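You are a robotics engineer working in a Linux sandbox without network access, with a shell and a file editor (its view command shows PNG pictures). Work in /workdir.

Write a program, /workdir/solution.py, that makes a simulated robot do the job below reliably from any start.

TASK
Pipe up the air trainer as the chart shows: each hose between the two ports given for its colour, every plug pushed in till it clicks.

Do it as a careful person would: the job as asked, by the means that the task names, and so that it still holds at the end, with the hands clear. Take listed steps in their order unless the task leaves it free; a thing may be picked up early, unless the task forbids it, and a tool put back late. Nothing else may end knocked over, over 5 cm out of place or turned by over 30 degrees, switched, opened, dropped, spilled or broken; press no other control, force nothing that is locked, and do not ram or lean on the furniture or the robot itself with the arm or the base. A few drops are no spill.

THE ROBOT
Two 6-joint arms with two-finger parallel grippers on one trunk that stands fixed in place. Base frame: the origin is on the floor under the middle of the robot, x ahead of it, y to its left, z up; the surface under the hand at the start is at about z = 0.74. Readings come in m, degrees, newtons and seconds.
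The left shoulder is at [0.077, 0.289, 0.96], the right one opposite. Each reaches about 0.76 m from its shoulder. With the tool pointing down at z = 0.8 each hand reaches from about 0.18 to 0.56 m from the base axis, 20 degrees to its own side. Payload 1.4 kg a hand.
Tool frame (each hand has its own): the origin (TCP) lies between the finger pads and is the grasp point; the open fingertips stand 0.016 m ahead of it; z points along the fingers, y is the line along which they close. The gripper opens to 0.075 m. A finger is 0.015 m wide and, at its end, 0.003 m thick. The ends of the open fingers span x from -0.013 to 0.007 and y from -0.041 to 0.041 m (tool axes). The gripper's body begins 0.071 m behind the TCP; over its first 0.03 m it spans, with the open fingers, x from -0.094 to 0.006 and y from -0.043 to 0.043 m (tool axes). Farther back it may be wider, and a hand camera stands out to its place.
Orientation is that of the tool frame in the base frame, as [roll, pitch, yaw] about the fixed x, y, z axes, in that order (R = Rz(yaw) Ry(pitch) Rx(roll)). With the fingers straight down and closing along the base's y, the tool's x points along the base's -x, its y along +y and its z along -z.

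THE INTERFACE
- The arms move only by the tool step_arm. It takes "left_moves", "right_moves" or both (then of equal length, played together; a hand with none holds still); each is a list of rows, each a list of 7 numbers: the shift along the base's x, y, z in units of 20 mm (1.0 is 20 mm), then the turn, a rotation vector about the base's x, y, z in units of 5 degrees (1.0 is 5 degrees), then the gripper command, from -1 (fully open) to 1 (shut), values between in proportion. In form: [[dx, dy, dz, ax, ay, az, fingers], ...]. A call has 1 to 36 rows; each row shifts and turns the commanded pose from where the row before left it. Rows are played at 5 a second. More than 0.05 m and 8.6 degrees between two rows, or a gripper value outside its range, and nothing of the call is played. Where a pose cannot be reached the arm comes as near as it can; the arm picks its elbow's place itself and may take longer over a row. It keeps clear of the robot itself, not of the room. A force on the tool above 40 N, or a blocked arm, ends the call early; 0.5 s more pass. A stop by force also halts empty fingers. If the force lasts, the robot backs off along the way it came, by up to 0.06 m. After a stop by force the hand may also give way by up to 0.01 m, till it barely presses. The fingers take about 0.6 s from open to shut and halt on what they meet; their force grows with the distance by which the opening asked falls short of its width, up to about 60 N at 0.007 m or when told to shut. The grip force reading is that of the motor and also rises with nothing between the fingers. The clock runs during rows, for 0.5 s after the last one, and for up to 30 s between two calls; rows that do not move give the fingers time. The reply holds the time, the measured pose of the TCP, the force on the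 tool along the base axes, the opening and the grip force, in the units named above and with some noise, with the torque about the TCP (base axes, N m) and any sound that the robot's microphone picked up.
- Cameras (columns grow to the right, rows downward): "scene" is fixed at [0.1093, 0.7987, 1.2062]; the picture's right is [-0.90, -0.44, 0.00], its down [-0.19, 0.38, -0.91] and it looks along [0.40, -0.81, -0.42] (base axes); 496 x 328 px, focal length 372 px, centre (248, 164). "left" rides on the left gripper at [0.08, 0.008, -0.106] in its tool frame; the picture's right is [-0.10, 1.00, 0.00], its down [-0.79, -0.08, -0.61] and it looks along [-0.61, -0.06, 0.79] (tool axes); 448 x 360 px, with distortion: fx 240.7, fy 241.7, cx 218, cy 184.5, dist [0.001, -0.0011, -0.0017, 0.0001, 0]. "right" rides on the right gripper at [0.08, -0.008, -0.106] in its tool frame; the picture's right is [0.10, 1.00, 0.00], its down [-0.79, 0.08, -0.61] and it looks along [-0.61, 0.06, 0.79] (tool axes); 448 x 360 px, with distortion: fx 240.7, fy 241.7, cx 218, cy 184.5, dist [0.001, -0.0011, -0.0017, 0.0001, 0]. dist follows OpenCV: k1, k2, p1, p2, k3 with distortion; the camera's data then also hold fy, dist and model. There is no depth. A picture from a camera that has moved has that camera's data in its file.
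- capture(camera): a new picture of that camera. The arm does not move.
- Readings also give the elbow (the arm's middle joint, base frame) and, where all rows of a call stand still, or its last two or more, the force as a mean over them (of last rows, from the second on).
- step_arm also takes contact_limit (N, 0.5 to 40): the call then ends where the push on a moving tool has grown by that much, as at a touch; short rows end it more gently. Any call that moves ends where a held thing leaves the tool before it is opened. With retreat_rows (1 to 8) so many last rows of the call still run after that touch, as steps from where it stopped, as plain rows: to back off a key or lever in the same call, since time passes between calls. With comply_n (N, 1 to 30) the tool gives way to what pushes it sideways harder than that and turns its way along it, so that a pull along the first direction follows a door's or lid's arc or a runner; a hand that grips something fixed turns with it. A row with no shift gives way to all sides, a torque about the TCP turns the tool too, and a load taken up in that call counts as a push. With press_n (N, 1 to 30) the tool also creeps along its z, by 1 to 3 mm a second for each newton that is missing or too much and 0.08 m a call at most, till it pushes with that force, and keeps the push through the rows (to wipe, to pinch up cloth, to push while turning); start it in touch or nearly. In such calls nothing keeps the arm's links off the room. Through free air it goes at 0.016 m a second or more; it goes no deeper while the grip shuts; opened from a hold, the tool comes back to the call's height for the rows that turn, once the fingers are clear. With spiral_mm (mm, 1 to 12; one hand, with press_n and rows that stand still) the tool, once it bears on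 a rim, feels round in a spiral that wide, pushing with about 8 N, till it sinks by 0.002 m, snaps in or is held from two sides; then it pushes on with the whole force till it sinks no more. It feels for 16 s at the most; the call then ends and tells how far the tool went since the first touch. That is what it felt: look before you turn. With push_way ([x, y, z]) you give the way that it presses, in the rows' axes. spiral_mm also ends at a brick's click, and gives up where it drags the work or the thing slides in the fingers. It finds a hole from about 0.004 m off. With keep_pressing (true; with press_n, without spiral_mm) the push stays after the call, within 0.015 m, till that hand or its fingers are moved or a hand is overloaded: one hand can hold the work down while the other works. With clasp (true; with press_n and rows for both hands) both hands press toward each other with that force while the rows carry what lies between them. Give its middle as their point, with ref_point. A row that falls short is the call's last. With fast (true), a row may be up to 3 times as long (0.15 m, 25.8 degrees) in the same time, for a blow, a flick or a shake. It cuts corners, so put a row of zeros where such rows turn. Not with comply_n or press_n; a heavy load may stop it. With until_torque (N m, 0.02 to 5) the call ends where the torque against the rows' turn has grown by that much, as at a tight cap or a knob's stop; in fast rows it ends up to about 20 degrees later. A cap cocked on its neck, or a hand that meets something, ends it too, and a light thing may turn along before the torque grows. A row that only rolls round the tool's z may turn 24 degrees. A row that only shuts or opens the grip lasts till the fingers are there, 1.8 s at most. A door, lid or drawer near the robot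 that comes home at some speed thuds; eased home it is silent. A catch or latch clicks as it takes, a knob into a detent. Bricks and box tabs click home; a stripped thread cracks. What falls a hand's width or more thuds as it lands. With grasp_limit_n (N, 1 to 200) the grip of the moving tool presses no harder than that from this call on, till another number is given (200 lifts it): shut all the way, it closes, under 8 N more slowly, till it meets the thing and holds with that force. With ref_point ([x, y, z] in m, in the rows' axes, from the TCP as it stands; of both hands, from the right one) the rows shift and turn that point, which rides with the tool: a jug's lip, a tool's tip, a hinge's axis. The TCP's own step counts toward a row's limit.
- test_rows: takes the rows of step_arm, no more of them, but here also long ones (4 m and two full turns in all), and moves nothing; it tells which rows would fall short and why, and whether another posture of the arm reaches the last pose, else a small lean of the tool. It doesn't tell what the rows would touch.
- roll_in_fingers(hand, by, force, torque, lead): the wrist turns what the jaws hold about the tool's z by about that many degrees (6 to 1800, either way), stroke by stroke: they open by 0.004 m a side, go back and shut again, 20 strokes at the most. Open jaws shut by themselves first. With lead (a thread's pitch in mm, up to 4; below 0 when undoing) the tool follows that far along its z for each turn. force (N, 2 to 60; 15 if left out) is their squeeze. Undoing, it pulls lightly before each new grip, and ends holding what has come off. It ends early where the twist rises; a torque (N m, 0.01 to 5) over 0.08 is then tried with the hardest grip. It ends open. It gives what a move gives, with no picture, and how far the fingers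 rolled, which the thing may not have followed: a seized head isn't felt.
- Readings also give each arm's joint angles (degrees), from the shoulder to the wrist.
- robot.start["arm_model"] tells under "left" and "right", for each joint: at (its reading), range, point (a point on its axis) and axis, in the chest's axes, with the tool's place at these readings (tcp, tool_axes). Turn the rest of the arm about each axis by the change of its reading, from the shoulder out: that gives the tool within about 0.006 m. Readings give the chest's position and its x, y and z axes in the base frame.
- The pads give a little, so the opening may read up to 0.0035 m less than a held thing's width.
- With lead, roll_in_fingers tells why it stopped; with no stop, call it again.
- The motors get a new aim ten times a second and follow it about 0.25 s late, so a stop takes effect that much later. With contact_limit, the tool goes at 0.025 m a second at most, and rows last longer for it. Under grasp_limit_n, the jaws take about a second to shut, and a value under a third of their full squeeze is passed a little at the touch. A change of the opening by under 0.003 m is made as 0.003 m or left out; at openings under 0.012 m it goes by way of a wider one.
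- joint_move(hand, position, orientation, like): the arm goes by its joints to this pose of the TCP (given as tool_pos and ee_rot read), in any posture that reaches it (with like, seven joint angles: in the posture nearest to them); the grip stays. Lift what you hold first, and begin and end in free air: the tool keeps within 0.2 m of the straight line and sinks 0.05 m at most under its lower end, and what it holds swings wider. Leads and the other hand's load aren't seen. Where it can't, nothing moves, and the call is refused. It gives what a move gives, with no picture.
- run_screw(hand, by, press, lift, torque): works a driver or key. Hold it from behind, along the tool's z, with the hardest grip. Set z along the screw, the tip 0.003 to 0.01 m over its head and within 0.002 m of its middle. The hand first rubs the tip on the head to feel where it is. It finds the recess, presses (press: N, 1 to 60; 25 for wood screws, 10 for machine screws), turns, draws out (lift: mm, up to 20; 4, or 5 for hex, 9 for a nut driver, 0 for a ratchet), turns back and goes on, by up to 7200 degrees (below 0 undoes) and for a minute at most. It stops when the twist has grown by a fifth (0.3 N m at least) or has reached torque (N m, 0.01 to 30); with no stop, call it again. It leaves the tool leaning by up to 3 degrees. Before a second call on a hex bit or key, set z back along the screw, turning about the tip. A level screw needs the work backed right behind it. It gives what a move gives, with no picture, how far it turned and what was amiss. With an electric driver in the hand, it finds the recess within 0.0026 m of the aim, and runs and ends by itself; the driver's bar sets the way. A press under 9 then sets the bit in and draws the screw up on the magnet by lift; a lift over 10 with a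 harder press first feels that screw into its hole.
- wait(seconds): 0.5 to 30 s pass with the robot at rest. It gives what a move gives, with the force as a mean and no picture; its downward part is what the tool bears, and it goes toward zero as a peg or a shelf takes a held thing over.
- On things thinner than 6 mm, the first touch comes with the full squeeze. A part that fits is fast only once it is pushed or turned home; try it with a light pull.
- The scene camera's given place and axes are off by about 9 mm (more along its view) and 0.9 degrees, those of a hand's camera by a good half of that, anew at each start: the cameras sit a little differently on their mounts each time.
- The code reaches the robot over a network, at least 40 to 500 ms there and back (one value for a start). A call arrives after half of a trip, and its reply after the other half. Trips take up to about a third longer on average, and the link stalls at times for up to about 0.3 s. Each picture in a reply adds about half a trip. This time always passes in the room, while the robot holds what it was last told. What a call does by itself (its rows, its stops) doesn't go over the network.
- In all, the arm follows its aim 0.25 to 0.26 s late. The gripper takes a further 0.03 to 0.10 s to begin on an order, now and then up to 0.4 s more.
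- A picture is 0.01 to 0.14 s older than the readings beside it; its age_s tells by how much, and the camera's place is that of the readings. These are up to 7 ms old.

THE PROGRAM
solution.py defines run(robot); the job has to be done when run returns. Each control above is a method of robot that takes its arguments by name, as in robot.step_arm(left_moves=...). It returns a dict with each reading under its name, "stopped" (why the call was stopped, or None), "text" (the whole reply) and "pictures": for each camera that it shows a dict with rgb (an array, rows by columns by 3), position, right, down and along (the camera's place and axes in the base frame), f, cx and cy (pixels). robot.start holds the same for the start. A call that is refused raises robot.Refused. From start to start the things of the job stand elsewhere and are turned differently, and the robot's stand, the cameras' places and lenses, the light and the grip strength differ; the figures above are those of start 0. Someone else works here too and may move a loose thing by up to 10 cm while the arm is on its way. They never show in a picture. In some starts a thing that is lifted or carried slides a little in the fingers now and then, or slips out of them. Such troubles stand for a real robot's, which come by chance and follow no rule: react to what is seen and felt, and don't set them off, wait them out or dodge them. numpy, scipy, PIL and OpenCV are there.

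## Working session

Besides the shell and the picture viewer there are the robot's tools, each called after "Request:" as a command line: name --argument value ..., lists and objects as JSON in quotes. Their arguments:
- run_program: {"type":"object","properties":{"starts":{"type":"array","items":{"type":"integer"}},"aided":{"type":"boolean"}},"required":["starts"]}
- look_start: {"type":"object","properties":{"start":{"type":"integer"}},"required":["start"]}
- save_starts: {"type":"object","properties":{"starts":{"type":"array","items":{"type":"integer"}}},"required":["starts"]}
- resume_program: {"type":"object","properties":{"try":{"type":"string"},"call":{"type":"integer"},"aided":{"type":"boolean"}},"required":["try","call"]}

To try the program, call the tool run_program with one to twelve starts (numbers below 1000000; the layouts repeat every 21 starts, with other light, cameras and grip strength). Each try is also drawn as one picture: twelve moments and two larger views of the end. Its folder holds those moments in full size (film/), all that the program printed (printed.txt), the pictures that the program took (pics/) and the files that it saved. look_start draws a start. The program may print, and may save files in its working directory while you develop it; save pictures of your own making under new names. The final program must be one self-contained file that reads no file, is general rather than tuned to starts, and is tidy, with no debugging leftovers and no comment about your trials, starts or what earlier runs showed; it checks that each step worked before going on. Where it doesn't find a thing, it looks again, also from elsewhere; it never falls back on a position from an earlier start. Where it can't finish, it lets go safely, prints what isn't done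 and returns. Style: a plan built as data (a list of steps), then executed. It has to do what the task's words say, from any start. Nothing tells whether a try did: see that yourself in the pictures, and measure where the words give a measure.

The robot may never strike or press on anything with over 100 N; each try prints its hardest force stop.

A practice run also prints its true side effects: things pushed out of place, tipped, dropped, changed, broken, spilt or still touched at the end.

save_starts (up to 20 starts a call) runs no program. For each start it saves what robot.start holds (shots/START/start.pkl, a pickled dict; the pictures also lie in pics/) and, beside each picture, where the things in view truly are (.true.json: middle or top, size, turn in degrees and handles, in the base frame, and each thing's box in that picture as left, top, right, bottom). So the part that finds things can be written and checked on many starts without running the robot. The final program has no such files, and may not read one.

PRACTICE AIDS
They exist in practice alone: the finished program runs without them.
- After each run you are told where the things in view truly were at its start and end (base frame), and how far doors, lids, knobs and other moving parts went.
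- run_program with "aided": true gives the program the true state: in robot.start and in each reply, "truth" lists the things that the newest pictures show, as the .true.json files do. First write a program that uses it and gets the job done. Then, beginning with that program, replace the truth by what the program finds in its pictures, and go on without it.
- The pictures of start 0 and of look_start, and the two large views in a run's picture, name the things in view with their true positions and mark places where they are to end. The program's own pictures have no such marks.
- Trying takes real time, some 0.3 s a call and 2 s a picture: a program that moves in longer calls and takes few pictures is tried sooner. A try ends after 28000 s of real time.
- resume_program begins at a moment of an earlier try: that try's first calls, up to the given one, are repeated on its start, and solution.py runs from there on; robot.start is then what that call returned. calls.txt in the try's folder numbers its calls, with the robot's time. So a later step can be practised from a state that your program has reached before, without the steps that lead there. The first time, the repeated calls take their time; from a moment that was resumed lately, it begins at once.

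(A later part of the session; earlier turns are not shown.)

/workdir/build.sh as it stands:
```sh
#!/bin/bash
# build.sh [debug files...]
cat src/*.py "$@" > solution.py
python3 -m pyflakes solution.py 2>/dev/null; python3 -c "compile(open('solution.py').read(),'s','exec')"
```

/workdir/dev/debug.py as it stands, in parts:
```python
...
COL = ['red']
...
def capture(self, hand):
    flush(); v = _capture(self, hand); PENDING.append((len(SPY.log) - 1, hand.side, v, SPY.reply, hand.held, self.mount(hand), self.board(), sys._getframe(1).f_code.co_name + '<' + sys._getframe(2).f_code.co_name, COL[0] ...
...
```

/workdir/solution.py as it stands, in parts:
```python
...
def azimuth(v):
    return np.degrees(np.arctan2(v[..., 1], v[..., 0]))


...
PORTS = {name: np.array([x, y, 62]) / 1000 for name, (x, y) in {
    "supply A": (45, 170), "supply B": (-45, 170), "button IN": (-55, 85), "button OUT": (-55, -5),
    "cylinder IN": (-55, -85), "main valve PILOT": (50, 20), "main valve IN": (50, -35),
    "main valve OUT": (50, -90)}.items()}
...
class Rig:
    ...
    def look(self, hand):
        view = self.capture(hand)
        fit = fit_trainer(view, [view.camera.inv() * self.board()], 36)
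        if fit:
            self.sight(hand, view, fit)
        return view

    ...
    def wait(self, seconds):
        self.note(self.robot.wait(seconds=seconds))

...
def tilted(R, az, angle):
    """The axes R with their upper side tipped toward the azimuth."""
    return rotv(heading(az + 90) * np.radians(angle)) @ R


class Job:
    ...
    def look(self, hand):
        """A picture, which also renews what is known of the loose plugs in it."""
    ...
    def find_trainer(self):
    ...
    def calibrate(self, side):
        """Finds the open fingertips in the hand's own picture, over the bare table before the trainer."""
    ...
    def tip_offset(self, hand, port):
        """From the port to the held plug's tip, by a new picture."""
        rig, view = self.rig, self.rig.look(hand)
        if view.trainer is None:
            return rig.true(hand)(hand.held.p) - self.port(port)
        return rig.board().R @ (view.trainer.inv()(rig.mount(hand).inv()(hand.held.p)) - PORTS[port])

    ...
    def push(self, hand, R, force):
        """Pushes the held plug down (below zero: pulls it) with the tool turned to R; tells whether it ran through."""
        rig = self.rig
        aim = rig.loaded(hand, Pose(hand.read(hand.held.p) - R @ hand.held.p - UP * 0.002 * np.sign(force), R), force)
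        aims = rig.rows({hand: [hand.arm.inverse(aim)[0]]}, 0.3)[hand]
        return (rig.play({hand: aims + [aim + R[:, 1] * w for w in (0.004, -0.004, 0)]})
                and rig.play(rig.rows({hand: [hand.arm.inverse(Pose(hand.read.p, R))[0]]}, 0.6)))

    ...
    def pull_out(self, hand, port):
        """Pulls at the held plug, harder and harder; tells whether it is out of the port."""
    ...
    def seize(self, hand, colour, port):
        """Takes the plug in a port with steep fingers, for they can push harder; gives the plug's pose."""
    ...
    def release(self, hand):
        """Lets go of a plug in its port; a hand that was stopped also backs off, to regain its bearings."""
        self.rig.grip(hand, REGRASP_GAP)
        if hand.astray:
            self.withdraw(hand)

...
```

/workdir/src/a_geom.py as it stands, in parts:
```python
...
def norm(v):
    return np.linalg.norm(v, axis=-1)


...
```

Request:
run_program --starts '[8400,8401,8402,8403,8404,8405,8406,8407,8408,8409,8415,8419]' --aided false

```text
start 8400: the program ran to its end; ended at 959 s after 641 calls; force stops 0; side effects: none; picture: runs/033_start8400/film.png
truly, at the start (base frame, m): blue hose middle [0.475, 0.349, 0.743]; blue hose plug middle [0.367, 0.392, 0.747], turned -98.0 degrees; blue hose plug middle [0.359, 0.337, 0.747], turned -98.0 degrees; green hose middle [0.51, 0.26, 0.743]; green hose plug middle [0.429, 0.292, 0.747], turned -97.0 degrees; green hose plug middle [0.422, 0.237, 0.747], turned -97.0 degrees; red hose middle [0.536, -0.309, 0.743]; red hose plug middle [0.447, -0.287, 0.747], turned -86.0 degrees; red hose plug middle [0.45, -0.342, 0.747], turned -86.0 degrees; yellow hose middle [0.502, -0.436, 0.743]; yellow hose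 plug middle [0.411, -0.42, 0.747], turned -82.0 degrees; yellow hose plug middle [0.418, -0.475, 0.747], turned -83.0 degrees; trainer push button middle [0.475, 0.04, 0.799], slid to -0.0 (shut 0.0, open 0.004)
truly, at the end (base frame, m): blue hose middle [0.605, 0.074, 0.828]; blue hose plug middle [0.58, -0.035, 0.812], turned -117.0 degrees; blue hose plug middle [0.574, 0.17, 0.813], turned -11.0 degrees; green hose middle [0.52, 0.124, 0.871]; green hose plug middle [0.485, 0.17, 0.812], turned -129.0 degrees; green hose plug middle [0.475, 0.085, 0.812], turned -141.0 degrees; red hose middle [0.553, -0.021, 0.836]; red hose plug middle [0.58, 0.02, 0.813], turned -39.0 degrees; red hose plug middle [0.475, -0.005, 0.812], turned -49.0 degrees; yellow hose middle [0.535, -0.078, 0.828]; yellow hose plug middle [0.58, -0.09, 0.812], turned -125.0 degrees; yellow hose plug middle [0.475, -0.085, 0.812], turned -35.0 degrees; trainer push button middle [0.475, 0.04, 0.799], slid to -0.0 (shut 0.0, open 0.004)
truly, parts that move: trainer push button slides from 0 (shut) to 4 (open) mm: -0 at the start, -0 to -0 on the way, -0 at the end

start 8401: the program ran to its end; ended at 1085 s after 592 calls; force stops 0; side effects: none; picture: runs/033_start8401/film.png
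truly, at the start (base frame, m): blue hose middle [0.575, 0.553, 0.743]; blue hose plug middle [0.46, 0.574, 0.747], turned -87.0 degrees; blue hose plug middle [0.463, 0.519, 0.747], turned -87.0 degrees; green hose middle [0.461, 0.38, 0.743]; green hose plug middle [0.374, 0.36, 0.747], turned -58.0 degrees; green hose plug middle [0.403, 0.312, 0.747], turned -58.0 degrees; red hose middle [0.496, -0.159, 0.743]; red hose plug middle [0.403, -0.171, 0.747], turned -60.0 degrees; red hose plug middle [0.431, -0.219, 0.747], turned -60.0 degrees; yellow hose middle [0.612, -0.301, 0.743]; yellow hose plug middle [0.52, -0.307, 0.747], turned -69.0 degrees; yellow hose plug middle [0.54, -0.359, 0.747], turned -69.0 degrees; trainer push button middle [0.475, 0.14, 0.799], slid to -0.0 (shut 0.0, open 0.004)
truly, at the end (base frame, m): blue hose middle [0.609, 0.173, 0.83]; blue hose plug middle [0.58, 0.065, 0.812], turned -111.0 degrees; blue hose plug middle [0.575, 0.27, 0.812], turned 2.0 degrees; green hose middle [0.48, 0.228, 0.822]; green hose plug middle [0.475, 0.185, 0.812], turned -96.0 degrees; green hose plug middle [0.485, 0.27, 0.812], turned -82.0 degrees; red hose middle [0.552, 0.081, 0.831]; red hose plug middle [0.58, 0.12, 0.812], turned -50.0 degrees; red hose plug middle [0.475, 0.095, 0.812], turned -51.0 degrees; yellow hose middle [0.532, 0.02, 0.826]; yellow hose plug middle [0.58, 0.01, 0.812], turned -122.0 degrees; yellow hose plug middle [0.475, 0.015, 0.812], turned -46.0 degrees; trainer push button middle [0.475, 0.14, 0.799], slid to -0.0 (shut 0.0, open 0.004)
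truly, parts that move: trainer push button slides from 0 (shut) to 4 (open) mm: -0 at the start, -0 to -0 on the way, -0 at the end

start 8402: the program ran to its end; ended at 926 s after 662 calls; force stops 0; side effects: none; picture: runs/033_start8402/film.png
truly, at the start (base frame, m): blue hose middle [0.551, 0.393, 0.743]; blue hose plug middle [0.439, 0.425, 0.747], turned -92.0 degrees; blue hose plug middle [0.437, 0.369, 0.747], turned -92.0 degrees; green hose middle [0.413, 0.279, 0.743]; green hose plug middle [0.33, 0.313, 0.747], turned -94.0 degrees; green hose plug middle [0.326, 0.257, 0.747], turned -94.0 degrees; red hose middle [0.577, -0.249, 0.743]; red hose plug middle [0.481, -0.24, 0.747], turned -65.0 degrees; red hose plug middle [0.505, -0.291, 0.747], turned -65.0 degrees; yellow hose middle [0.405, -0.375, 0.743]; yellow hose plug middle [0.315, -0.394, 0.747], turned -61.0 degrees; yellow hose plug middle [0.342, -0.443, 0.747], turned -61.0 degrees; trainer push button middle [0.475, 0.04, 0.799], slid to -0.0 (shut 0.0, open 0.004)
truly, at the end (base frame, m): blue hose middle [0.596, 0.07, 0.822]; blue hose plug middle [0.58, -0.035, 0.812], turned -112.0 degrees; blue hose plug middle [0.575, 0.17, 0.812], turned -29.0 degrees; green hose middle [0.522, 0.122, 0.867]; green hose plug middle [0.485, 0.17, 0.812], turned -131.0 degrees; green hose plug middle [0.475, 0.085, 0.812], turned -129.0 degrees; red hose middle [0.55, -0.026, 0.838]; red hose plug middle [0.58, 0.02, 0.812], turned -52.0 degrees; red hose plug middle [0.475, -0.005, 0.812], turned -48.0 degrees; yellow hose middle [0.544, -0.067, 0.889]; yellow hose plug middle [0.475, -0.085, 0.812], turned -26.0 degrees; yellow hose plug middle [0.58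, -0.09, 0.813], turned -34.0 degrees; trainer push button middle [0.475, 0.04, 0.799], slid to -0.0 (shut 0.0, open 0.004)
truly, parts that move: trainer push button slides from 0 (shut) to 4 (open) mm: -0 at the start, -0 to -0 on the way, -0 at the end

start 8403: the program ran to its end; ended at 902 s after 617 calls; force stops 0; side effects: none; picture: runs/033_start8403/film.png
truly, at the start (base frame, m): blue hose middle [0.587, 0.305, 0.743]; blue hose plug middle [0.491, 0.371, 0.747], turned -111.0 degrees; blue hose plug middle [0.471, 0.319, 0.747], turned -111.0 degrees; green hose middle [0.596, 0.206, 0.743]; green hose plug middle [0.539, 0.264, 0.747], turned -128.0 degrees; green hose plug middle [0.504, 0.22, 0.747], turned -128.0 degrees; red hose middle [0.505, -0.313, 0.743]; red hose plug middle [0.417, -0.287, 0.747], turned -89.0 degrees; red hose plug middle [0.418, -0.343, 0.747], turned -89.0 degrees; yellow hose middle [0.606, -0.412, 0.743]; yellow hose plug middle [0.517, -0.435, 0.747], turned -58.0 degrees; yellow hose plug middle [0.547, -0.483, 0.747], turned -58.0 degrees; trainer push button middle [0.475, -0.01, 0.799], slid to -0.0 (shut 0.0, open 0.004)
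truly, at the end (base frame, m): blue hose middle [0.614, 0.023, 0.83]; blue hose plug middle [0.58, -0.085, 0.812], turned -130.0 degrees; blue hose plug middle [0.575, 0.12, 0.812], turned 5.0 degrees; green hose middle [0.487, 0.079, 0.825]; green hose plug middle [0.475, 0.035, 0.812], turned -142.0 degrees; green hose plug middle [0.485, 0.12, 0.812], turned -21.0 degrees; red hose middle [0.555, -0.066, 0.833]; red hose plug middle [0.58, -0.03, 0.812], turned -33.0 degrees; red hose plug middle [0.475, -0.055, 0.812], turned -54.0 degrees; yellow hose middle [0.537, -0.124, 0.83]; yellow hose plug middle [0.58, -0.14, 0.812], turned -141.0 degrees; yellow hose plug middle [0.475, -0.135, 0.812], turned -22.0 degrees; trainer push button middle [0.475, -0.01, 0.799], slid to -0.0 (shut 0.0, open 0.004)
truly, parts that move: trainer push button slides from 0 (shut) to 4 (open) mm: -0 at the start, -0 to -0 on the way, -0 at the end
the fingers met something above the table

start 8404: the program ran to its end; ended at 925 s after 700 calls; force stops 0; side effects: none; picture: runs/033_start8404/film.png
truly, at the start (base frame, m): blue hose middle [0.433, 0.413, 0.743]; blue hose plug middle [0.321, 0.448, 0.747], turned -94.0 degrees; blue hose plug middle [0.318, 0.392, 0.747], turned -94.0 degrees; green hose middle [0.407, 0.23, 0.743]; green hose plug middle [0.334, 0.217, 0.747], turned -82.0 degrees; green hose plug middle [0.342, 0.162, 0.747], turned -82.0 degrees; red hose middle [0.572, -0.264, 0.743]; red hose plug middle [0.478, -0.263, 0.747], turned -75.0 degrees; red hose plug middle [0.499, -0.315, 0.747], turned -73.0 degrees; yellow hose middle [0.462, -0.353, 0.743]; yellow hose plug middle [0.405, -0.282, 0.747], turned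 -124.0 degrees; yellow hose plug middle [0.373, -0.328, 0.747], turned -124.0 degrees; trainer push button middle [0.475, 0.04, 0.799], slid to -0.0 (shut 0.0, open 0.004)
truly, at the end (base frame, m): blue hose middle [0.608, 0.074, 0.823]; blue hose plug middle [0.58, -0.034, 0.814], turned -124.0 degrees; blue hose plug middle [0.575, 0.17, 0.813], turned 3.0 degrees; green hose middle [0.523, 0.137, 0.86]; green hose plug middle [0.485, 0.17, 0.812], turned -119.0 degrees; green hose plug middle [0.475, 0.085, 0.812], turned -112.0 degrees; red hose middle [0.554, -0.016, 0.83]; red hose plug middle [0.58, 0.02, 0.813], turned -49.0 degrees; red hose plug middle [0.475, -0.005, 0.812], turned -39.0 degrees; yellow hose middle [0.534, -0.081, 0.828]; yellow hose plug middle [0.58, -0.09, 0.812], turned -124.0 degrees; yellow hose plug middle [0.474, -0.085, 0.812], turned -43.0 degrees; trainer push button middle [0.475, 0.04, 0.799], slid to -0.0 (shut 0.0, open 0.004)
truly, parts that move: trainer push button slides from 0 (shut) to 4 (open) mm: -0 at the start, -0 to -0 on the way, -0 at the end

start 8405: the program ran to its end; ended at 976 s after 608 calls; force stops 0; side effects: none; picture: runs/033_start8405/film.png
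truly, at the start (base frame, m): blue hose middle [0.636, 0.47, 0.743]; blue hose plug middle [0.52, 0.458, 0.747], turned -70.0 degrees; blue hose plug middle [0.539, 0.405, 0.747], turned -70.0 degrees; green hose middle [0.49, 0.253, 0.743]; green hose plug middle [0.415, 0.286, 0.747], turned -105.0 degrees; green hose plug middle [0.398, 0.24, 0.747], turned -106.0 degrees; red hose middle [0.608, -0.286, 0.743]; red hose plug middle [0.524, -0.251, 0.747], turned -95.0 degrees; red hose plug middle [0.519, -0.306, 0.747], turned -95.0 degrees; yellow hose middle [0.462, -0.312, 0.743]; yellow hose plug middle [0.394, -0.246, 0.747], turned -111.0 degrees; yellow hose plug middle [0.374, -0.298, 0.747], turned -111.0 degrees
truly, at the end (base frame, m): blue hose middle [0.607, 0.072, 0.828]; blue hose plug middle [0.58, -0.035, 0.812], turned -111.0 degrees; blue hose plug middle [0.575, 0.17, 0.812], turned -12.0 degrees; green hose middle [0.525, 0.13, 0.867]; green hose plug middle [0.485, 0.17, 0.812], turned -128.0 degrees; green hose plug middle [0.475, 0.085, 0.812], turned -158.0 degrees; red hose middle [0.553, -0.007, 0.826]; red hose plug middle [0.475, -0.005, 0.812], turned -21.0 degrees; yellow hose middle [0.543, -0.064, 0.882]; yellow hose plug middle [0.475, -0.085, 0.812], turned -30.0 degrees; yellow hose plug middle [0.58, -0.09, 0.812], turned -33.0 degrees; trainer push button middle [0.475, 0.04, 0.799], slid to -0.0 (shut 0.0, open 0.004)
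truly, parts that move: trainer push button slides from 0 (shut) to 4 (open) mm: -0 at the start, -0 to -0 on the way, -0 at the end

start 8406: the program ran to its end; ended at 1029 s after 645 calls; force stops 0; side effects: none; picture: runs/033_start8406/film.png
truly, at the start (base frame, m): blue hose middle [0.62, 0.416, 0.743]; blue hose plug middle [0.521, 0.479, 0.747], turned -108.0 degrees; blue hose plug middle [0.503, 0.426, 0.747], turned -109.0 degrees; green hose middle [0.438, 0.251, 0.743]; green hose plug middle [0.358, 0.278, 0.747], turned -98.0 degrees; green hose plug middle [0.349, 0.223, 0.747], turned -99.0 degrees; red hose middle [0.626, -0.288, 0.743]; red hose plug middle [0.541, -0.254, 0.747], turned -94.0 degrees; red hose plug middle [0.537, -0.31, 0.747], turned -94.0 degrees; yellow hose middle [0.505, -0.388, 0.743]; yellow hose plug middle [0.429, -0.336, 0.747], turned -107.0 degrees; yellow hose plug middle [0.413, -0.389, 0.747], turned -107.0 degrees; trainer push button middle [0.475, 0.04, 0.799], slid to -0.0 (shut 0.0, open 0.004)
truly, at the end (base frame, m): blue hose middle [0.61, 0.074, 0.825]; blue hose plug middle [0.58, -0.035, 0.815], turned -126.0 degrees; blue hose plug middle [0.575, 0.17, 0.813], turned 2.0 degrees; green hose middle [0.52, 0.127, 0.871]; green hose plug middle [0.485, 0.17, 0.812], turned -130.0 degrees; green hose plug middle [0.475, 0.085, 0.812], turned -159.0 degrees; red hose middle [0.554, -0.014, 0.83]; red hose plug middle [0.58, 0.02, 0.812], turned -56.0 degrees; red hose plug middle [0.475, -0.005, 0.812], turned -26.0 degrees; yellow hose middle [0.535, -0.079, 0.828]; yellow hose plug middle [0.58, -0.09, 0.812], turned -122.0 degrees; yellow hose plug middle [0.474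, -0.085, 0.812], turned -36.0 degrees; trainer push button middle [0.475, 0.04, 0.799], slid to -0.0 (shut 0.0, open 0.004)
truly, parts that move: trainer push button slides from 0 (shut) to 4 (open) mm: -0 at the start, -0 to -0 on the way, -0 at the end

start 8407: the program ran to its end; ended at 942 s after 618 calls; force stops 0; side effects: none; picture: runs/033_start8407/film.png
truly, at the start (base frame, m): blue hose middle [0.498, 0.568, 0.743]; blue hose plug middle [0.39, 0.524, 0.747], turned -54.0 degrees; blue hose plug middle [0.423, 0.479, 0.747], turned -54.0 degrees; green hose middle [0.416, 0.344, 0.743]; green hose plug middle [0.342, 0.368, 0.747], turned -106.0 degrees; green hose plug middle [0.327, 0.314, 0.747], turned -106.0 degrees; red hose middle [0.461, -0.157, 0.743]; red hose plug middle [0.377, -0.114, 0.747], turned -92.0 degrees; red hose plug middle [0.375, -0.17, 0.747], turned -92.0 degrees; yellow hose middle [0.525, -0.338, 0.743]; yellow hose plug middle [0.453, -0.28, 0.747], turned -112.0 degrees; yellow hose plug middle [0.433, -0.332, 0.747], turned -112.0 degrees; trainer push button middle [0.475, 0.14, 0.799], slid to -0.0 (shut 0.0, open 0.004)
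truly, at the end (base frame, m): blue hose middle [0.592, 0.177, 0.818]; blue hose plug middle [0.575, 0.27, 0.812], turned -17.0 degrees; green hose middle [0.475, 0.229, 0.828]; green hose plug middle [0.475, 0.185, 0.812], turned -95.0 degrees; green hose plug middle [0.484, 0.27, 0.812], turned -53.0 degrees; red hose middle [0.526, 0.132, 0.85]; red hose plug middle [0.475, 0.095, 0.813], turned -50.0 degrees; red hose plug middle [0.58, 0.12, 0.812], turned -100.0 degrees; yellow hose middle [0.536, 0.024, 0.832]; yellow hose plug middle [0.475, 0.015, 0.812], turned -37.0 degrees; trainer push button middle [0.475, 0.14, 0.799], slid to -0.0 (shut 0.0, open 0.004)
truly, parts that move: trainer push button slides from 0 (shut) to 4 (open) mm: -0 at the start, -0 to -0 on the way, -0 at the end

start 8408: the program ran to its end; ended at 956 s after 688 calls; force stops 0; side effects: none; picture: runs/033_start8408/film.png
truly, at the start (base frame, m): blue hose middle [0.505, 0.441, 0.743]; blue hose plug middle [0.405, 0.501, 0.747], turned -107.0 degrees; blue hose plug middle [0.389, 0.447, 0.747], turned -107.0 degrees; green hose middle [0.433, 0.303, 0.743]; green hose plug middle [0.354, 0.283, 0.747], turned -69.0 degrees; green hose plug middle [0.374, 0.231, 0.747], turned -70.0 degrees; red hose middle [0.58, -0.269, 0.743]; red hose plug middle [0.506, -0.214, 0.747], turned -109.0 degrees; red hose plug middle [0.488, -0.268, 0.747], turned -109.0 degrees; yellow hose middle [0.416, -0.231, 0.743]; yellow hose plug middle [0.326, -0.212, 0.747], turned -85.0 degrees; yellow hose plug middle [0.331, -0.268, 0.747], turned -85.0 degrees; trainer push button middle [0.475, 0.09, 0.799], slid to -0.0 (shut 0.0, open 0.004)
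truly, at the end (base frame, m): blue hose middle [0.59, 0.125, 0.82]; blue hose plug middle [0.58, 0.015, 0.812], turned -120.0 degrees; blue hose plug middle [0.575, 0.22, 0.812], turned 4.0 degrees; green hose middle [0.521, 0.18, 0.868]; green hose plug middle [0.485, 0.22, 0.812], turned -129.0 degrees; green hose plug middle [0.475, 0.135, 0.812], turned -139.0 degrees; red hose middle [0.554, 0.033, 0.832]; red hose plug middle [0.58, 0.07, 0.813], turned -52.0 degrees; red hose plug middle [0.475, 0.045, 0.812], turned -48.0 degrees; yellow hose middle [0.537, -0.018, 0.84]; yellow hose plug middle [0.58, -0.04, 0.812], turned -134.0 degrees; yellow hose plug middle [0.475, -0.035, 0.812], turned -41.0 degrees; trainer push button middle [0.475, 0.09, 0.799], slid to -0.0 (shut 0.0, open 0.004)
truly, parts that move: trainer push button slides from 0 (shut) to 4 (open) mm: -0 at the start, -0 to -0 on the way, -0 at the end

start 8409: the program ran to its end; ended at 990 s after 657 calls; force stops 0; side effects: none; picture: runs/033_start8409/film.png
truly, at the start (base frame, m): blue hose middle [0.503, 0.337, 0.743]; blue hose plug middle [0.425, 0.423, 0.747], turned -124.0 degrees; blue hose plug middle [0.393, 0.377, 0.747], turned -124.0 degrees; green hose middle [0.464, 0.215, 0.771]; green hose plug middle [0.408, 0.272, 0.747], turned -108.0 degrees; green hose plug middle [0.39, 0.219, 0.747], turned -108.0 degrees; red hose middle [0.526, -0.256, 0.743]; red hose plug middle [0.432, -0.25, 0.747], turned -72.0 degrees; red hose plug middle [0.449, -0.303, 0.747], turned -72.0 degrees; yellow hose middle [0.61, -0.361, 0.743]; yellow hose plug middle [0.518, -0.361, 0.747], turned -73.0 degrees; yellow hose plug middle [0.534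, -0.414, 0.747], turned -73.0 degrees; trainer push button middle [0.475, 0.04, 0.799], slid to -0.0 (shut 0.0, open 0.004)
truly, at the end (base frame, m): blue hose middle [0.613, 0.074, 0.826]; blue hose plug middle [0.58, -0.034, 0.814], turned -133.0 degrees; blue hose plug middle [0.575, 0.17, 0.812], turned 6.0 degrees; green hose middle [0.491, 0.142, 0.883]; green hose plug middle [0.485, 0.17, 0.812], turned 9.0 degrees; green hose plug middle [0.475, 0.085, 0.812], turned 171.0 degrees; red hose middle [0.553, -0.016, 0.829]; red hose plug middle [0.475, -0.005, 0.812], turned -49.0 degrees; yellow hose middle [0.534, -0.078, 0.826]; yellow hose plug middle [0.58, -0.09, 0.812], turned -120.0 degrees; yellow hose plug middle [0.475, -0.085, 0.812], turned -37.0 degrees; trainer push button middle [0.475, 0.04, 0.799], slid to -0.0 (shut 0.0, open 0.004)
truly, parts that move: trainer push button slides from 0 (shut) to 4 (open) mm: -0 at the start, -0 to -0 on the way, -0 at the end

start 8415: the program ran to its end; ended at 892 s after 637 calls; force stops 0; side effects: none; picture: runs/033_start8415/film.png
truly, at the start (base frame, m): blue hose middle [0.551, 0.447, 0.743]; blue hose plug middle [0.469, 0.53, 0.747], turned -121.0 degrees; blue hose plug middle [0.44, 0.482, 0.747], turned -122.0 degrees; green hose middle [0.42, 0.314, 0.743]; green hose plug middle [0.336, 0.346, 0.747], turned -92.0 degrees; green hose plug middle [0.334, 0.29, 0.747], turned -92.0 degrees; red hose middle [0.489, -0.272, 0.743]; red hose plug middle [0.416, -0.216, 0.747], turned -110.0 degrees; red hose plug middle [0.397, -0.268, 0.747], turned -110.0 degrees; yellow hose middle [0.563, -0.389, 0.743]; yellow hose plug middle [0.491, -0.331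, 0.747], turned -111.0 degrees; yellow hose plug middle [0.471, -0.383, 0.747], turned -111.0 degrees
truly, at the end (base frame, m): blue hose middle [0.604, 0.123, 0.827]; blue hose plug middle [0.58, 0.015, 0.812], turned -119.0 degrees; blue hose plug middle [0.575, 0.22, 0.812], turned -11.0 degrees; green hose middle [0.512, 0.172, 0.882]; green hose plug middle [0.485, 0.22, 0.812], turned -131.0 degrees; green hose plug middle [0.475, 0.135, 0.812], turned -169.0 degrees; red hose middle [0.554, 0.029, 0.839]; red hose plug middle [0.58, 0.07, 0.812], turned -36.0 degrees; red hose plug middle [0.475, 0.045, 0.812], turned -52.0 degrees; yellow hose middle [0.541, -0.019, 0.891]; yellow hose plug middle [0.475, -0.035, 0.812], turned -36.0 degrees; yellow hose plug middle [0.58, -0.04, 0.812], turned -13.0 degrees; trainer push button middle [0.475, 0.09, 0.799], slid to -0.0 (shut 0.0, open 0.004)
truly, parts that move: trainer push button slides from 0 (shut) to 4 (open) mm: -0 at the start, -0 to -0 on the way, -0 at the end

start 8419: the program ran to its end; ended at 922 s after 658 calls; force stops 0; side effects: none; picture: runs/033_start8419/film.png
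truly, at the start (base frame, m): blue hose middle [0.469, 0.398, 0.743]; blue hose plug middle [0.353, 0.389, 0.747], turned -72.0 degrees; blue hose plug middle [0.37, 0.336, 0.747], turned -72.0 degrees; green hose middle [0.546, 0.379, 0.745]; green hose plug middle [0.46, 0.404, 0.747], turned -88.0 degrees; green hose plug middle [0.463, 0.348, 0.747], turned -87.0 degrees; red hose middle [0.451, -0.199, 0.759]; red hose plug middle [0.399, -0.123, 0.747], turned -115.0 degrees; red hose plug middle [0.376, -0.174, 0.747], turned -114.0 degrees; yellow hose middle [0.508, -0.249, 0.743]; yellow hose plug middle [0.418, -0.229, 0.747], turned -86.0 degrees; yellow hose plug middle [0.422, -0.285, 0.747], turned -86.0 degrees; trainer push button middle [0.475, 0.09, 0.799], slid to -0.0 (shut 0.0, open 0.004)
truly, at the end (base frame, m): blue hose middle [0.577, 0.125, 0.819]; blue hose plug middle [0.58, 0.015, 0.812], turned -89.0 degrees; blue hose plug middle [0.574, 0.22, 0.812], turned -40.0 degrees; green hose middle [0.499, 0.181, 0.829]; green hose plug middle [0.475, 0.135, 0.812], turned -144.0 degrees; green hose plug middle [0.485, 0.22, 0.812], turned 7.0 degrees; red hose middle [0.525, 0.083, 0.851]; red hose plug middle [0.58, 0.07, 0.812], turned -50.0 degrees; red hose plug middle [0.475, 0.045, 0.812], turned 129.0 degrees; yellow hose middle [0.534, -0.033, 0.826]; yellow hose plug middle [0.58, -0.04, 0.812], turned -120.0 degrees; yellow hose plug middle [0.474, -0.035, 0.812], turned -38.0 degrees; trainer push button middle [0.475, 0.09, 0.799], slid to -0.0 (shut 0.0, open 0.004)
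truly, parts that move: trainer push button slides from 0 (shut) to 4 (open) mm: -0 at the start, -0 to -0 on the way, -0 at the end
the green plug does not lie as expected
```

```bash
cd /workdir && cat > dev/t_z.py <<'E'
import sys,glob,pickle,numpy as np
P={"A": (45, 170), "B": (-45, 170), "bIN": (-55, 85), "bOUT": (-55, -5),"cIN": (-55, -85), "PILOT": (50, 20), "mIN": (50, -35),"mOUT": (50, -90)}
for run in sorted(sum((glob.glob('/workdir/runs/%s*'%a) for a in sys.argv[1:]),[])):
    L=pickle.load(open(run+'/log.pkl','rb')); y0=None; H={k:[] for k in P}; snaps=[]
    for i,(n,kw,r) in enumerate(L):
        for l in r.get('text','').splitlines():
            if l.startswith('heard'): snaps.append((i,l[7:]))
        for t in r.get('truth') or []:
            if 'button' in t['name'] and y0 is None: y0=round((t['centre'][1]-0.04)/0.05)*0.05
            if t['name'].endswith('plug') and y0 is not None:
                c=np.array(t['centre'])
                for k,p in P.items():
                    if np.linalg.norm(c[:2]-[.53+p[0]/1e3,y0+p[1]/1e3])<.004 and c[2]<.82:
                        v=(round(c[2]*1e3,1),t.get('tilt'))
                        if not H[k] or H[k][-1][1]!=v: H[k].append((i,v))
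    for k,h in H.items():
        if h and h[-1][1][0]>813.4: print(run[14:],k,' '.join('%d:%g/%s'%(i,*v) for i,v in h),'\n   sounds',snaps)
E
python3 dev/t_z.py 032 031 029 027 026 | cut -c1-900
```

```text
026_start1075 mIN 255:819/3 256:818/2 258:818/4 259:818/3 261:818/4 265:818/3 266:818/2 271:818/1 273:817/1 274:817/2 275:815/1 276:815/2 278:815/1 279:815/2 283:814/1 284:814/2 285:815/2 289:815/1 291:815/2 292:814/1 293:814/2 300:814/1 301:814/2 309:814/1 311:814/2 312:814/1 314:815/2 
   sounds [(107, 'snap'), (153, 'snap'), (312, 'snap'), (356, 'snap'), (432, 'snap'), (527, 'snap'), (601, 'snap'), (646, 'snap')]
026_start220 mOUT 515:817/1 516:817/0 518:817/2 522:817/1 524:817/2 530:817/3 534:816/3 540:815/2 541:815/1 542:815/3 544:815/2 550:815/3 552:815/2 554:815/3 561:815/2 563:815/1 564:815/3 565:815/2 567:815/3 568:814/2 571:814/3 572:814/1 574:814/2 581:814/3 583:812/1 584:812/3 585:812/2 592:812/1 608:812/0 634:812/1 653:813/1 662:814/1 
   sounds [(112, 'snap'), (158, 'snap'), (276, 'snap'), (316, 'snap'), (583, 'snap'), (665, 'pop')]
026_start647 bIN 489:819/0 490:819/1 492:818/3 493:817/2 501:817/1 509:814/0 543:814/1 
   sounds [(97, 'snap'), (138, 'snap'), (239, 'snap'), (282, 'snap'), (394, 'snap'), (428, 'snap'), (510, 'snap'), (548, 'snap')]
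026_start647 mIN 196:818/1 199:818/3 201:818/2 205:818/1 210:816/0 211:816/1 212:815/0 213:815/2 215:815/1 216:814/2 222:814/1 223:814/2 230:814/0 231:814/1 232:814/2 233:814/1 234:814/2 238:814/3 239:813/3 240:814/2 241:814/0 
   sounds [(97, 'snap'), (138, 'snap'), (239, 'snap'), (282, 'snap'), (394, 'snap'), (428, 'snap'), (510, 'snap'), (548, 'snap')]
027_start108 bIN 714:818/2 715:818/1 717:818/2 719:818/1 723:818/2 725:818/1 731:817/2 732:816/1 733:812/2 734:812/1 750:812/0 841:812/1 856:813/1 862:813/2 864:813/1 865:814/2 871:815/1 
   sounds [(112, 'snap'), (265, 'pop'), (403, 'snap'), (458, 'snap'), (585, 'snap'), (629, 'snap'), (733, 'snap')]
027_start108 PILOT 93:819/4 94:819/3 96:819/4 98:818/2 100:818/3 101:818/1 102:818/2 110:817/1 112:812/1 113:812/0 239:812/1 252:813/1 257:813/0 258:813/1 261:815/1 
   sounds [(112, 'snap'), (265, 'pop'), (403, 'snap'), (458, 'snap'), (585, 'snap'), (629, 'snap'), (733, 'snap')]
027_start220 bIN 1285:818/3 1288:818/4 1290:818/3 1293:818/2 1300:818/3 
   sounds [(116, 'snap'), (252, 'pop'), (344, 'snap'), (477, 'pop'), (568, 'snap'), (696, 'snap'), (815, 'snap'), (871, 'snap'), (1024, 'snap'), (1064, 'snap')]
027_start2224 A 327:819/5 330:819/2 335:819/3 337:819/2 344:817/2 346:816/2 347:816/1 348:816/3 349:816/2 350:814/2 352:814/3 354:814/2 355:813/3 356:813/2 463:813/1 483:814/1 
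   sounds [(124, 'snap'), (173, 'snap'), (292, 'snap'), (354, 'snap'), (487, 'snap'), (522, 'snap'), (659, 'snap'), (711, 'snap')]
031_start3005 PILOT 94:818/1 99:818/2 101:818/1 110:816/1 112:812/0 113:812/2 117:812/1 134:812/0 265:812/1 299:812/0 320:812/1 325:812/2 326:812/1 330:812/2 332:813/2 335:813/3 340:814/3 
   sounds [(112, 'snap'), (154, 'snap'), (276, 'snap'), (325, 'pop')]
031_start3005 mIN 257:817/1 258:817/2 260:817/3 265:817/2 272:817/1 273:817/2 274:816/1 275:816/2 276:812/1 277:812/2 280:812/1 294:812/0 304:812/1 305:812/0 308:812/1 310:812/0 313:813/0 314:813/1 316:813/0 317:814/1 320:815/1 
   sounds [(112, 'snap'), (154, 'snap'), (276, 'snap'), (325, 'pop')]
031_start6376 mOUT 375:819/5 376:819/4 378:817/3 379:817/4 383:817/3 386:817/2 392:817/1 396:817/2 397:814/1 398:814/3 399:814/2 409:814/1 437:814/0 
   sounds [(103, 'snap'), (139, 'snap'), (259, 'snap'), (305, 'snap'), (398, 'snap'), (438, 'snap'), (540, 'snap'), (586, 'snap')]
032_start4217 mIN 245:818/1 246:818/2 248:818/3 250:818/2 261:816/1 263:815/1 264:815/2 265:814/3 266:814/2 267:814/3 269:814/2 270:814/1 271:814/2 272:814/3 273:814/2 278:814/1 279:814/2 280:814/1 281:814/2 
   sounds [(133, 'snap'), (171, 'snap'), (281, 'snap'), (329, 'snap'), (437, 'snap'), (480, 'snap'), (578, 'snap'), (627, 'snap')]
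```

View /workdir/runs/033_start8406/film.png

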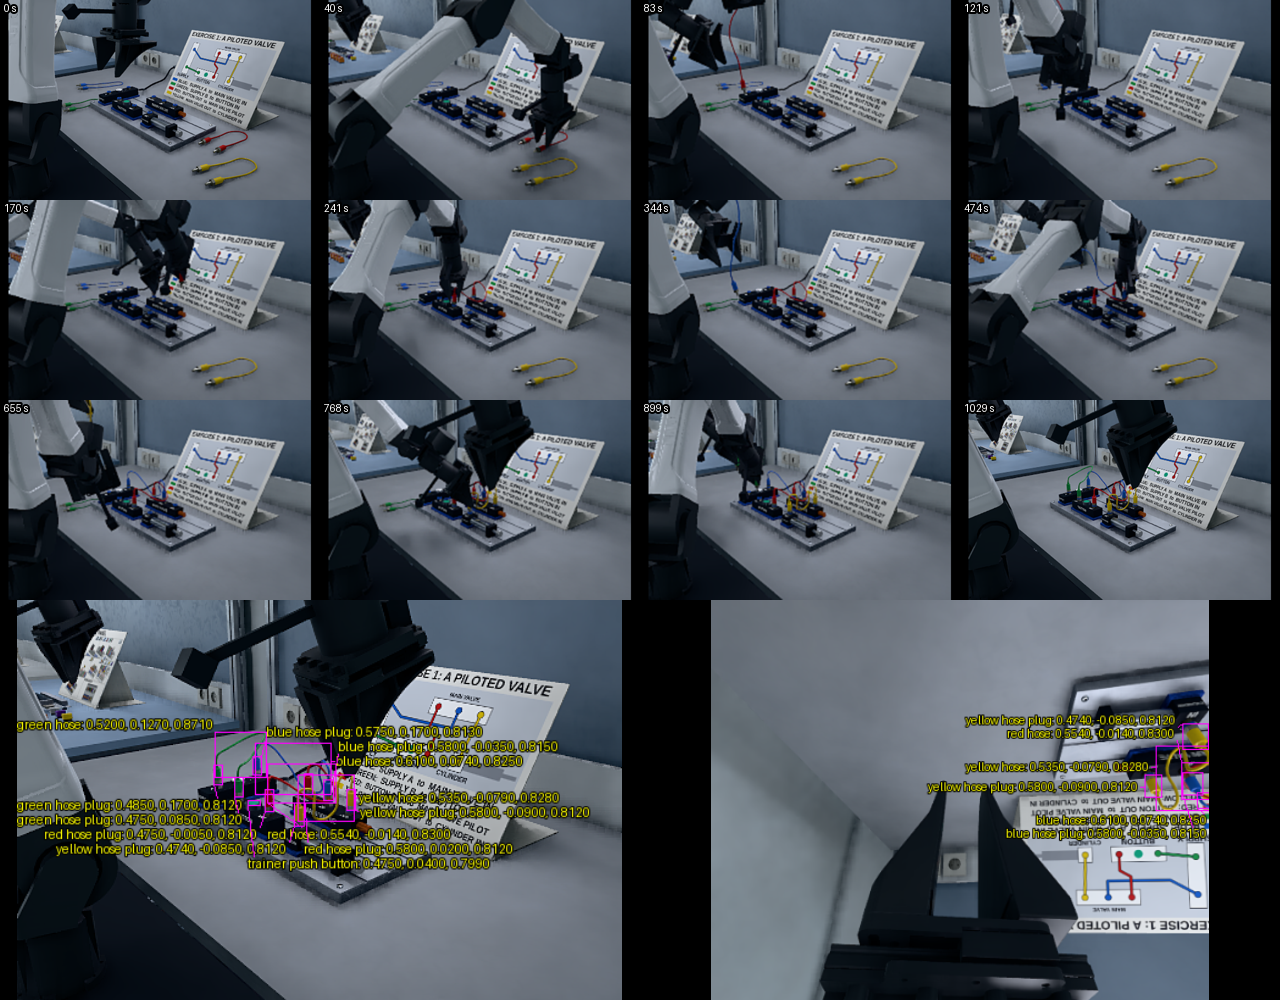

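```bash
cd /workdir && cat dev/x_joint.py | head -30; head -30 dev/replay.py; tail -3 runs/033_start8406/calls.txt; ls runs/033_start8406 runs/033_start8406/pics | head -20; ls shots | head -80 | tr '\n' ' '; awk '$1>=253 && $1<=284' runs/032_start4217/trace.txt | grep -v sight | cut -c1-170
```

```text
def run(robot):
    rig = Rig(robot); L, R = rig.hands
    def res(h): return 'res %s %s' % (((h.read.p - h.aim.p) * 1e3).round(1), np.degrees(logr(h.read.R @ h.aim.R.T)).round(1))
    def jm(h, pose):
        r = robot.joint_move(hand=h.side, position=pose.p.tolist(), orientation=Rotation.from_matrix(pose.R).as_euler('xyz', degrees=True).tolist())
        rig.note(r); h.aim = pose; print('jm', r['t'], res(h), [l for l in r['text'].split('\n') if not l.startswith(('left', 'right', 'chest', 't:'))])
    A = Pose([0.4, 0.25, 1.1], tool(-20, 80)); B = Pose([0.42, 0.2, 0.92], tool(-30, 55))
    def cycle(tag):
        for P in (A, B, A, B):
            rig.go({L: [P]}, 0.7); print(tag, res(L), '|', res(R))
    cycle('before')
    jm(L, L.aim)
    cycle('same')
    jm(L, Pose([0.32, 0.33, 1.0], tool(10, 20)))
    cycle('far')
    true_aim = L.aim
    L.aim = L.aim + np.array([0.01, -0.01, 0.015])
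    cycle('offset')
    jm(L, L.aim)
    cycle('mended')
    rig.grip(L, 0.02)
    jm(L, A)
    print(L.gap)
    cycle('high')
"""replay a run's log through a solution file; dumps views"""
import pickle,sys,os,types
def replay(sol,run):
    ns={}; exec(compile(open(sol).read(),sol,'exec'),ns)
    L=pickle.load(open(run+'/log.pkl','rb'))
    class Ref(Exception): pass
    class R:
        start=L[0][2]; Refused=Ref; i=0
        def __getattr__(s,n):
            def call(**kw):
                R.i+=1
                if R.i>=len(L): raise KeyboardInterrupt
                assert L[R.i][0]==n,(R.i,n,L[R.i][0])
                return L[R.i][2]
            return call
    views=[]; cap=ns['Rig'].capture
    def capture(self,hand):
        v=cap(self,hand); views.append((R.i,hand.side,v,L[R.i][2])); return v
    ns['Rig'].capture=capture
    cwd=os.getcwd(); os.chdir('/tmp'); ns['run'](R()); os.chdir(cwd)
    return [dict(i=i,side=s,pic=r['pictures'][s],gap=v.gap,cam=(v.camera.p,v.camera.R),truth=r.get('truth')) for i,s,v,r in views]
if __name__=='__main__':
    for run in sys.argv[2:]:
        V=replay(sys.argv[1],run); pickle.dump(V,open(run+'/views.pkl','wb')); print([(v['i'],v['side'][0]) for v in V])
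643 1024.3 s step_arm
644 1026.1 s step_arm
645 1028.6 s step_arm
runs/033_start8406:
calls.txt
film
film.png
pics
printed.txt
solution.py

runs/033_start8406/pics:
000_left.json
000_left.png
000_right.json
000_right.png
000_scene.json
000_scene.png
004_left.json
004_left.png
007_left.json
007_left.png
010_left.json
0 1 10 11 12 13 14 15 16 17 18 19 2 20 21 22 23 24 25 26 27 28 29 3 30 3001 3002 3003 3004 3005 3006 3007 3008 3009 3010 3011 31 32 33 34 35 36 37 38 39 4 5 6 7 8 9 253 402s < release [right] = None L(554 177 894 t1 a66 g13.9) <580 -36 818 t2> <550 174 896 t4>
253 402s < plug_in  = None L(554 177 894 t1 a66 g13.9) <580 -36 818 t2> <550 174 896 t4>
253 402s > press_home blue main valve IN
259 410s < straddle [right blue main valve IN] = P(583 -35 793 az0 el0) L(554 177 894 t1 a66 g13.9) <581 -34 818 t2> <550 173 896 t4>
260 411s < close_on [right] = True L(554 177 894 t1 a66 g13.9) R(583 -34 818 t0 a33 g13.9) <580 -34 818 t2> <550 173 896 t4>
260 411s < seize [right blue main valve IN] = P(583 -35 793 az0 el0) L(554 177 894 t1 a66 g13.9) R(583 -34 818 t0 a33 g13.9) <580 -34 818 t2> <550 173 896 t4>
261 414s      push [574.1, -43.7, 822.6] F [2.2, 1.3, 16.7] <580 -34 816 t1> <550 173 896 t4>
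262 415s      push [576.6, -41.9, 826.6] F [-0.1, 0.1, 4.9] <579 -35 816 t1> <550 173 896 t4>
262 415s < push [right] = True L(554 177 894 t1 a66 g13.9) R(582 -37 814 t2 a33 g13.9) <579 -35 816 t1> <550 173 896 t4>
263 418s      push [571.4, -46.5, 813.5] F [1.7, 0.8, 24.7] <580 -34 815 t1> <549 173 896 t4>
264 420s      push [576.3, -43.2, 823.5] F [-1.4, -1.1, 11.0] <579 -35 815 t2> <550 173 896 t4>
264 420s < push [right] = True L(554 177 894 t1 a66 g13.9) R(582 -38 811 t3 a33 g13.9) <579 -35 815 t2> <550 173 896 t4>
265 422s      push [571.4, -44.6, 811.5] F [1.4, 1.2, 25.5] <580 -34 814 t3> <549 173 896 t4>
266 424s      push [576.1, -41.0, 822.7] F [1.3, -0.3, 15.1] <580 -34 814 t2> <549 173 896 t4>
266 424s < push [right] = True L(554 177 894 t1 a66 g13.9) R(582 -36 810 t1 a33 g13.7) <580 -34 814 t2> <549 173 896 t4>
267 427s      push [568.3, -44.4, 811.3] F [5.9, -0.1, 24.8] <579 -35 814 t3> <550 173 896 t4>
268 428s      push [574.4, -40.0, 822.5] F [-9.6, -6.2, 9.9] <579 -35 814 t3> <550 173 896 t4>
268 428s < push [right] = True L(554 177 894 t1 a66 g13.9) R(581 -35 811 t5 a33 g13.9) <579 -35 814 t3> <550 173 896 t4>
269 431s      push [572.4, -48.5, 809.8] F [-4.7, -1.5, 25.1] <581 -35 814 t2> <549 173 896 t4>
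270 433s      push [577.5, -44.3, 822.7] F [2.6, 0.7, 11.6] <580 -35 814 t1> <550 173 896 t4>
270 433s < push [right] = True L(554 177 894 t1 a66 g13.9) R(583 -38 811 t3 a33 g13.7) <580 -35 814 t1> <550 173 896 t4>
271 436s      push [570.0, -48.3, 810.3] F [3.2, 2.1, 24.5] <579 -35 814 t2> <550 173 896 t4>
272 437s      push [575.9, -44.3, 822.0] F [4.0, 0.7, 9.9] <579 -35 814 t3> <550 173 896 t4>
272 437s < push [right] = True L(554 177 894 t1 a66 g13.9) R(582 -38 810 t6 a33 g13.7) <579 -35 814 t3> <550 173 896 t4>
273 439s < release [right] = None L(554 177 894 t1 a66 g13.9) <580 -34 814 t2> <550 173 896 t4>
277 444s < straddle [right blue main valve IN] = P(583 -35 789 az0 el0) L(554 177 894 t1 a66 g13.9) <580 -34 814 t2> <550 173 896 t4>
278 445s < close_on [right] = True L(554 177 894 t1 a66 g13.9) R(584 -35 814 t0 a34 g13.9) <580 -35 814 t1> <550 173 896 t4>
278 445s < seize [right blue main valve IN] = P(583 -35 789 az0 el0) L(554 177 894 t1 a66 g13.9) R(584 -35 814 t0 a34 g13.9) <580 -35 814 t1> <550 173 896 t4>
279 448s      push [575.4, -42.6, 817.9] F [1.3, -0.3, 24.7] <580 -34 814 t2> <550 173 896 t4>
280 450s      push [579.9, -40.3, 826.4] F [6.3, 3.3, 8.4] <580 -35 814 t1> <550 173 896 t4>
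280 450s < push [right] = True L(554 177 894 t1 a66 g13.9) R(583 -37 813 t2 a34 g13.7) <580 -35 814 t1> <550 173 896 t4>
281 453s    ! play ['heard: snap'] 
281 453s      push [573.5, -44.6, 810.8] F [7.3, 4.1, 28.2] <580 -34 814 t2> <550 173 896 t4>
282 454s      push [579.6, -39.9, 823.9] F [-4.2, -2.5, 14.3] <580 -35 814 t2> <550 173 896 t4>
282 454s < push [right] = True L(555 177 894 t1 a66 g13.9) R(583 -37 810 t2 a34 g13.7) <580 -35 814 t2> <550 173 896 t4>
283 456s < release [right] = None L(555 177 894 t1 a66 g13.9) <580 -34 814 t2> <550 173 896 t4>
284 458s < press_home  = None L(555 177 894 t1 a66 g13.9) <580 -34 814 t2> <550 173 896 t4>
284 458s > plug_in blue supply A
284 458s < approach [left supply A] = -40 L(555 177 894 t1 a66 g13.9) <580 -34 814 t2> <550 173 896 t4>
```

Request:
save_starts --starts '[8406,8404,8409]'

```text
shots/8406: start.pkl, pics/000_scene.true.json, pics/000_right.true.json, pics/000_left.true.json
shots/8404: start.pkl, pics/000_scene.true.json, pics/000_right.true.json, pics/000_left.true.json
shots/8409: start.pkl, pics/000_scene.true.json, pics/000_right.true.json, pics/000_left.true.json
```

```bash
cd /workdir && cp solution.py old/solution_033.py && python3 - <<'E'
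import pickle,numpy as np
S=pickle.load(open('shots/8406/start.pkl','rb'))
def js(x):
    if isinstance(x,np.ndarray): return x.tolist()
    if isinstance(x,dict): return {k:js(v) for k,v in x.items()}
    if isinstance(x,(list,tuple)): return [js(v) for v in x]
    return x
model=js(S['arm_model'])
open('dev/x_latch.py','w').write('''
MODEL = %r
def run(robot):
    start = dict(robot.wait(seconds=0.5)); start['arm_model'] = MODEL
    start['pictures'] = {s: robot.capture(camera=s)['pictures'][s] for s in ('left', 'right')}
    robot.start = start
    job = Job(robot); rig = job.rig; hand = job.hands[1]; port = 'main valve IN'; COL[0] = 'blue'
    job.plugged = {p: True for p in PORTS}
    job.find_trainer(); job.calibrate('right')
    job.seize(hand, 'blue', port)
    level, az = hand.aim.R, azimuth(hand.aim.R[:, 2])
    job.tip_offset(hand, port)
    for way, tilt in ((0, 0), (0, 3), (180, 3)):
        job.push(hand, tilted(level, az + way, tilt), 28); job.tip_offset(hand, port)
    job.release(hand); rig.wait(3); rig.look(hand)
    job.seize(hand, 'blue', port)
    job.pull_out(hand, port)
''' % model)
E
./build.sh dev/x_latch.py dev/debug.py
```

```text
(no output)
```

Request:
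resume_program --try "033_start8406" --call 645 --aided true

```text
start 8406: the program ran to its end; ended at 1126 s after 66 calls; force stops 0; side effects: air blue hose a is still touched; air blue hose is still touched; picture: runs/035_start8406/film.png
truly, at the start (base frame, m): blue hose middle [0.62, 0.416, 0.743]; blue hose plug middle [0.521, 0.479, 0.747], turned -108.0 degrees; blue hose plug middle [0.503, 0.426, 0.747], turned -109.0 degrees; green hose middle [0.438, 0.251, 0.743]; green hose plug middle [0.358, 0.278, 0.747], turned -98.0 degrees; green hose plug middle [0.349, 0.223, 0.747], turned -99.0 degrees; red hose middle [0.626, -0.288, 0.743]; red hose plug middle [0.541, -0.254, 0.747], turned -94.0 degrees; red hose plug middle [0.537, -0.31, 0.747], turned -94.0 degrees; yellow hose middle [0.505, -0.388, 0.743]; yellow hose plug middle [0.429, -0.336, 0.747], turned -107.0 degrees; yellow hose plug middle [0.413, -0.389, 0.747], turned -107.0 degrees; trainer push button middle [0.475, 0.04, 0.799], slid to -0.0 (shut 0.0, open 0.004)
truly, at the end (base frame, m): blue hose middle [0.616, 0.066, 0.831]; blue hose plug middle [0.595, -0.029, 0.84], turned -127.0 degrees; blue hose plug middle [0.575, 0.17, 0.813], turned 2.0 degrees; green hose middle [0.52, 0.127, 0.871]; green hose plug middle [0.485, 0.17, 0.812], turned -130.0 degrees; green hose plug middle [0.475, 0.085, 0.812], turned -159.0 degrees; red hose middle [0.556, -0.013, 0.833]; red hose plug middle [0.58, 0.02, 0.812], turned -56.0 degrees; red hose plug middle [0.475, -0.005, 0.812], turned -26.0 degrees; yellow hose middle [0.535, -0.079, 0.828]; yellow hose plug middle [0.58, -0.09, 0.812], turned -122.0 degrees; yellow hose plug middle [0.475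, -0.085, 0.812], turned -36.0 degrees; trainer push button middle [0.475, 0.04, 0.799], slid to -0.0 (shut 0.0, open 0.004); piping chart middle [0.81, -0.085, 0.873], turned -94.0 degrees
truly, parts that move: trainer push button slides from 0 (shut) to 4 (open) mm: -0 at the start, -0 to -0 on the way, -0 at the end
66 1126s real 270 MB 122
```

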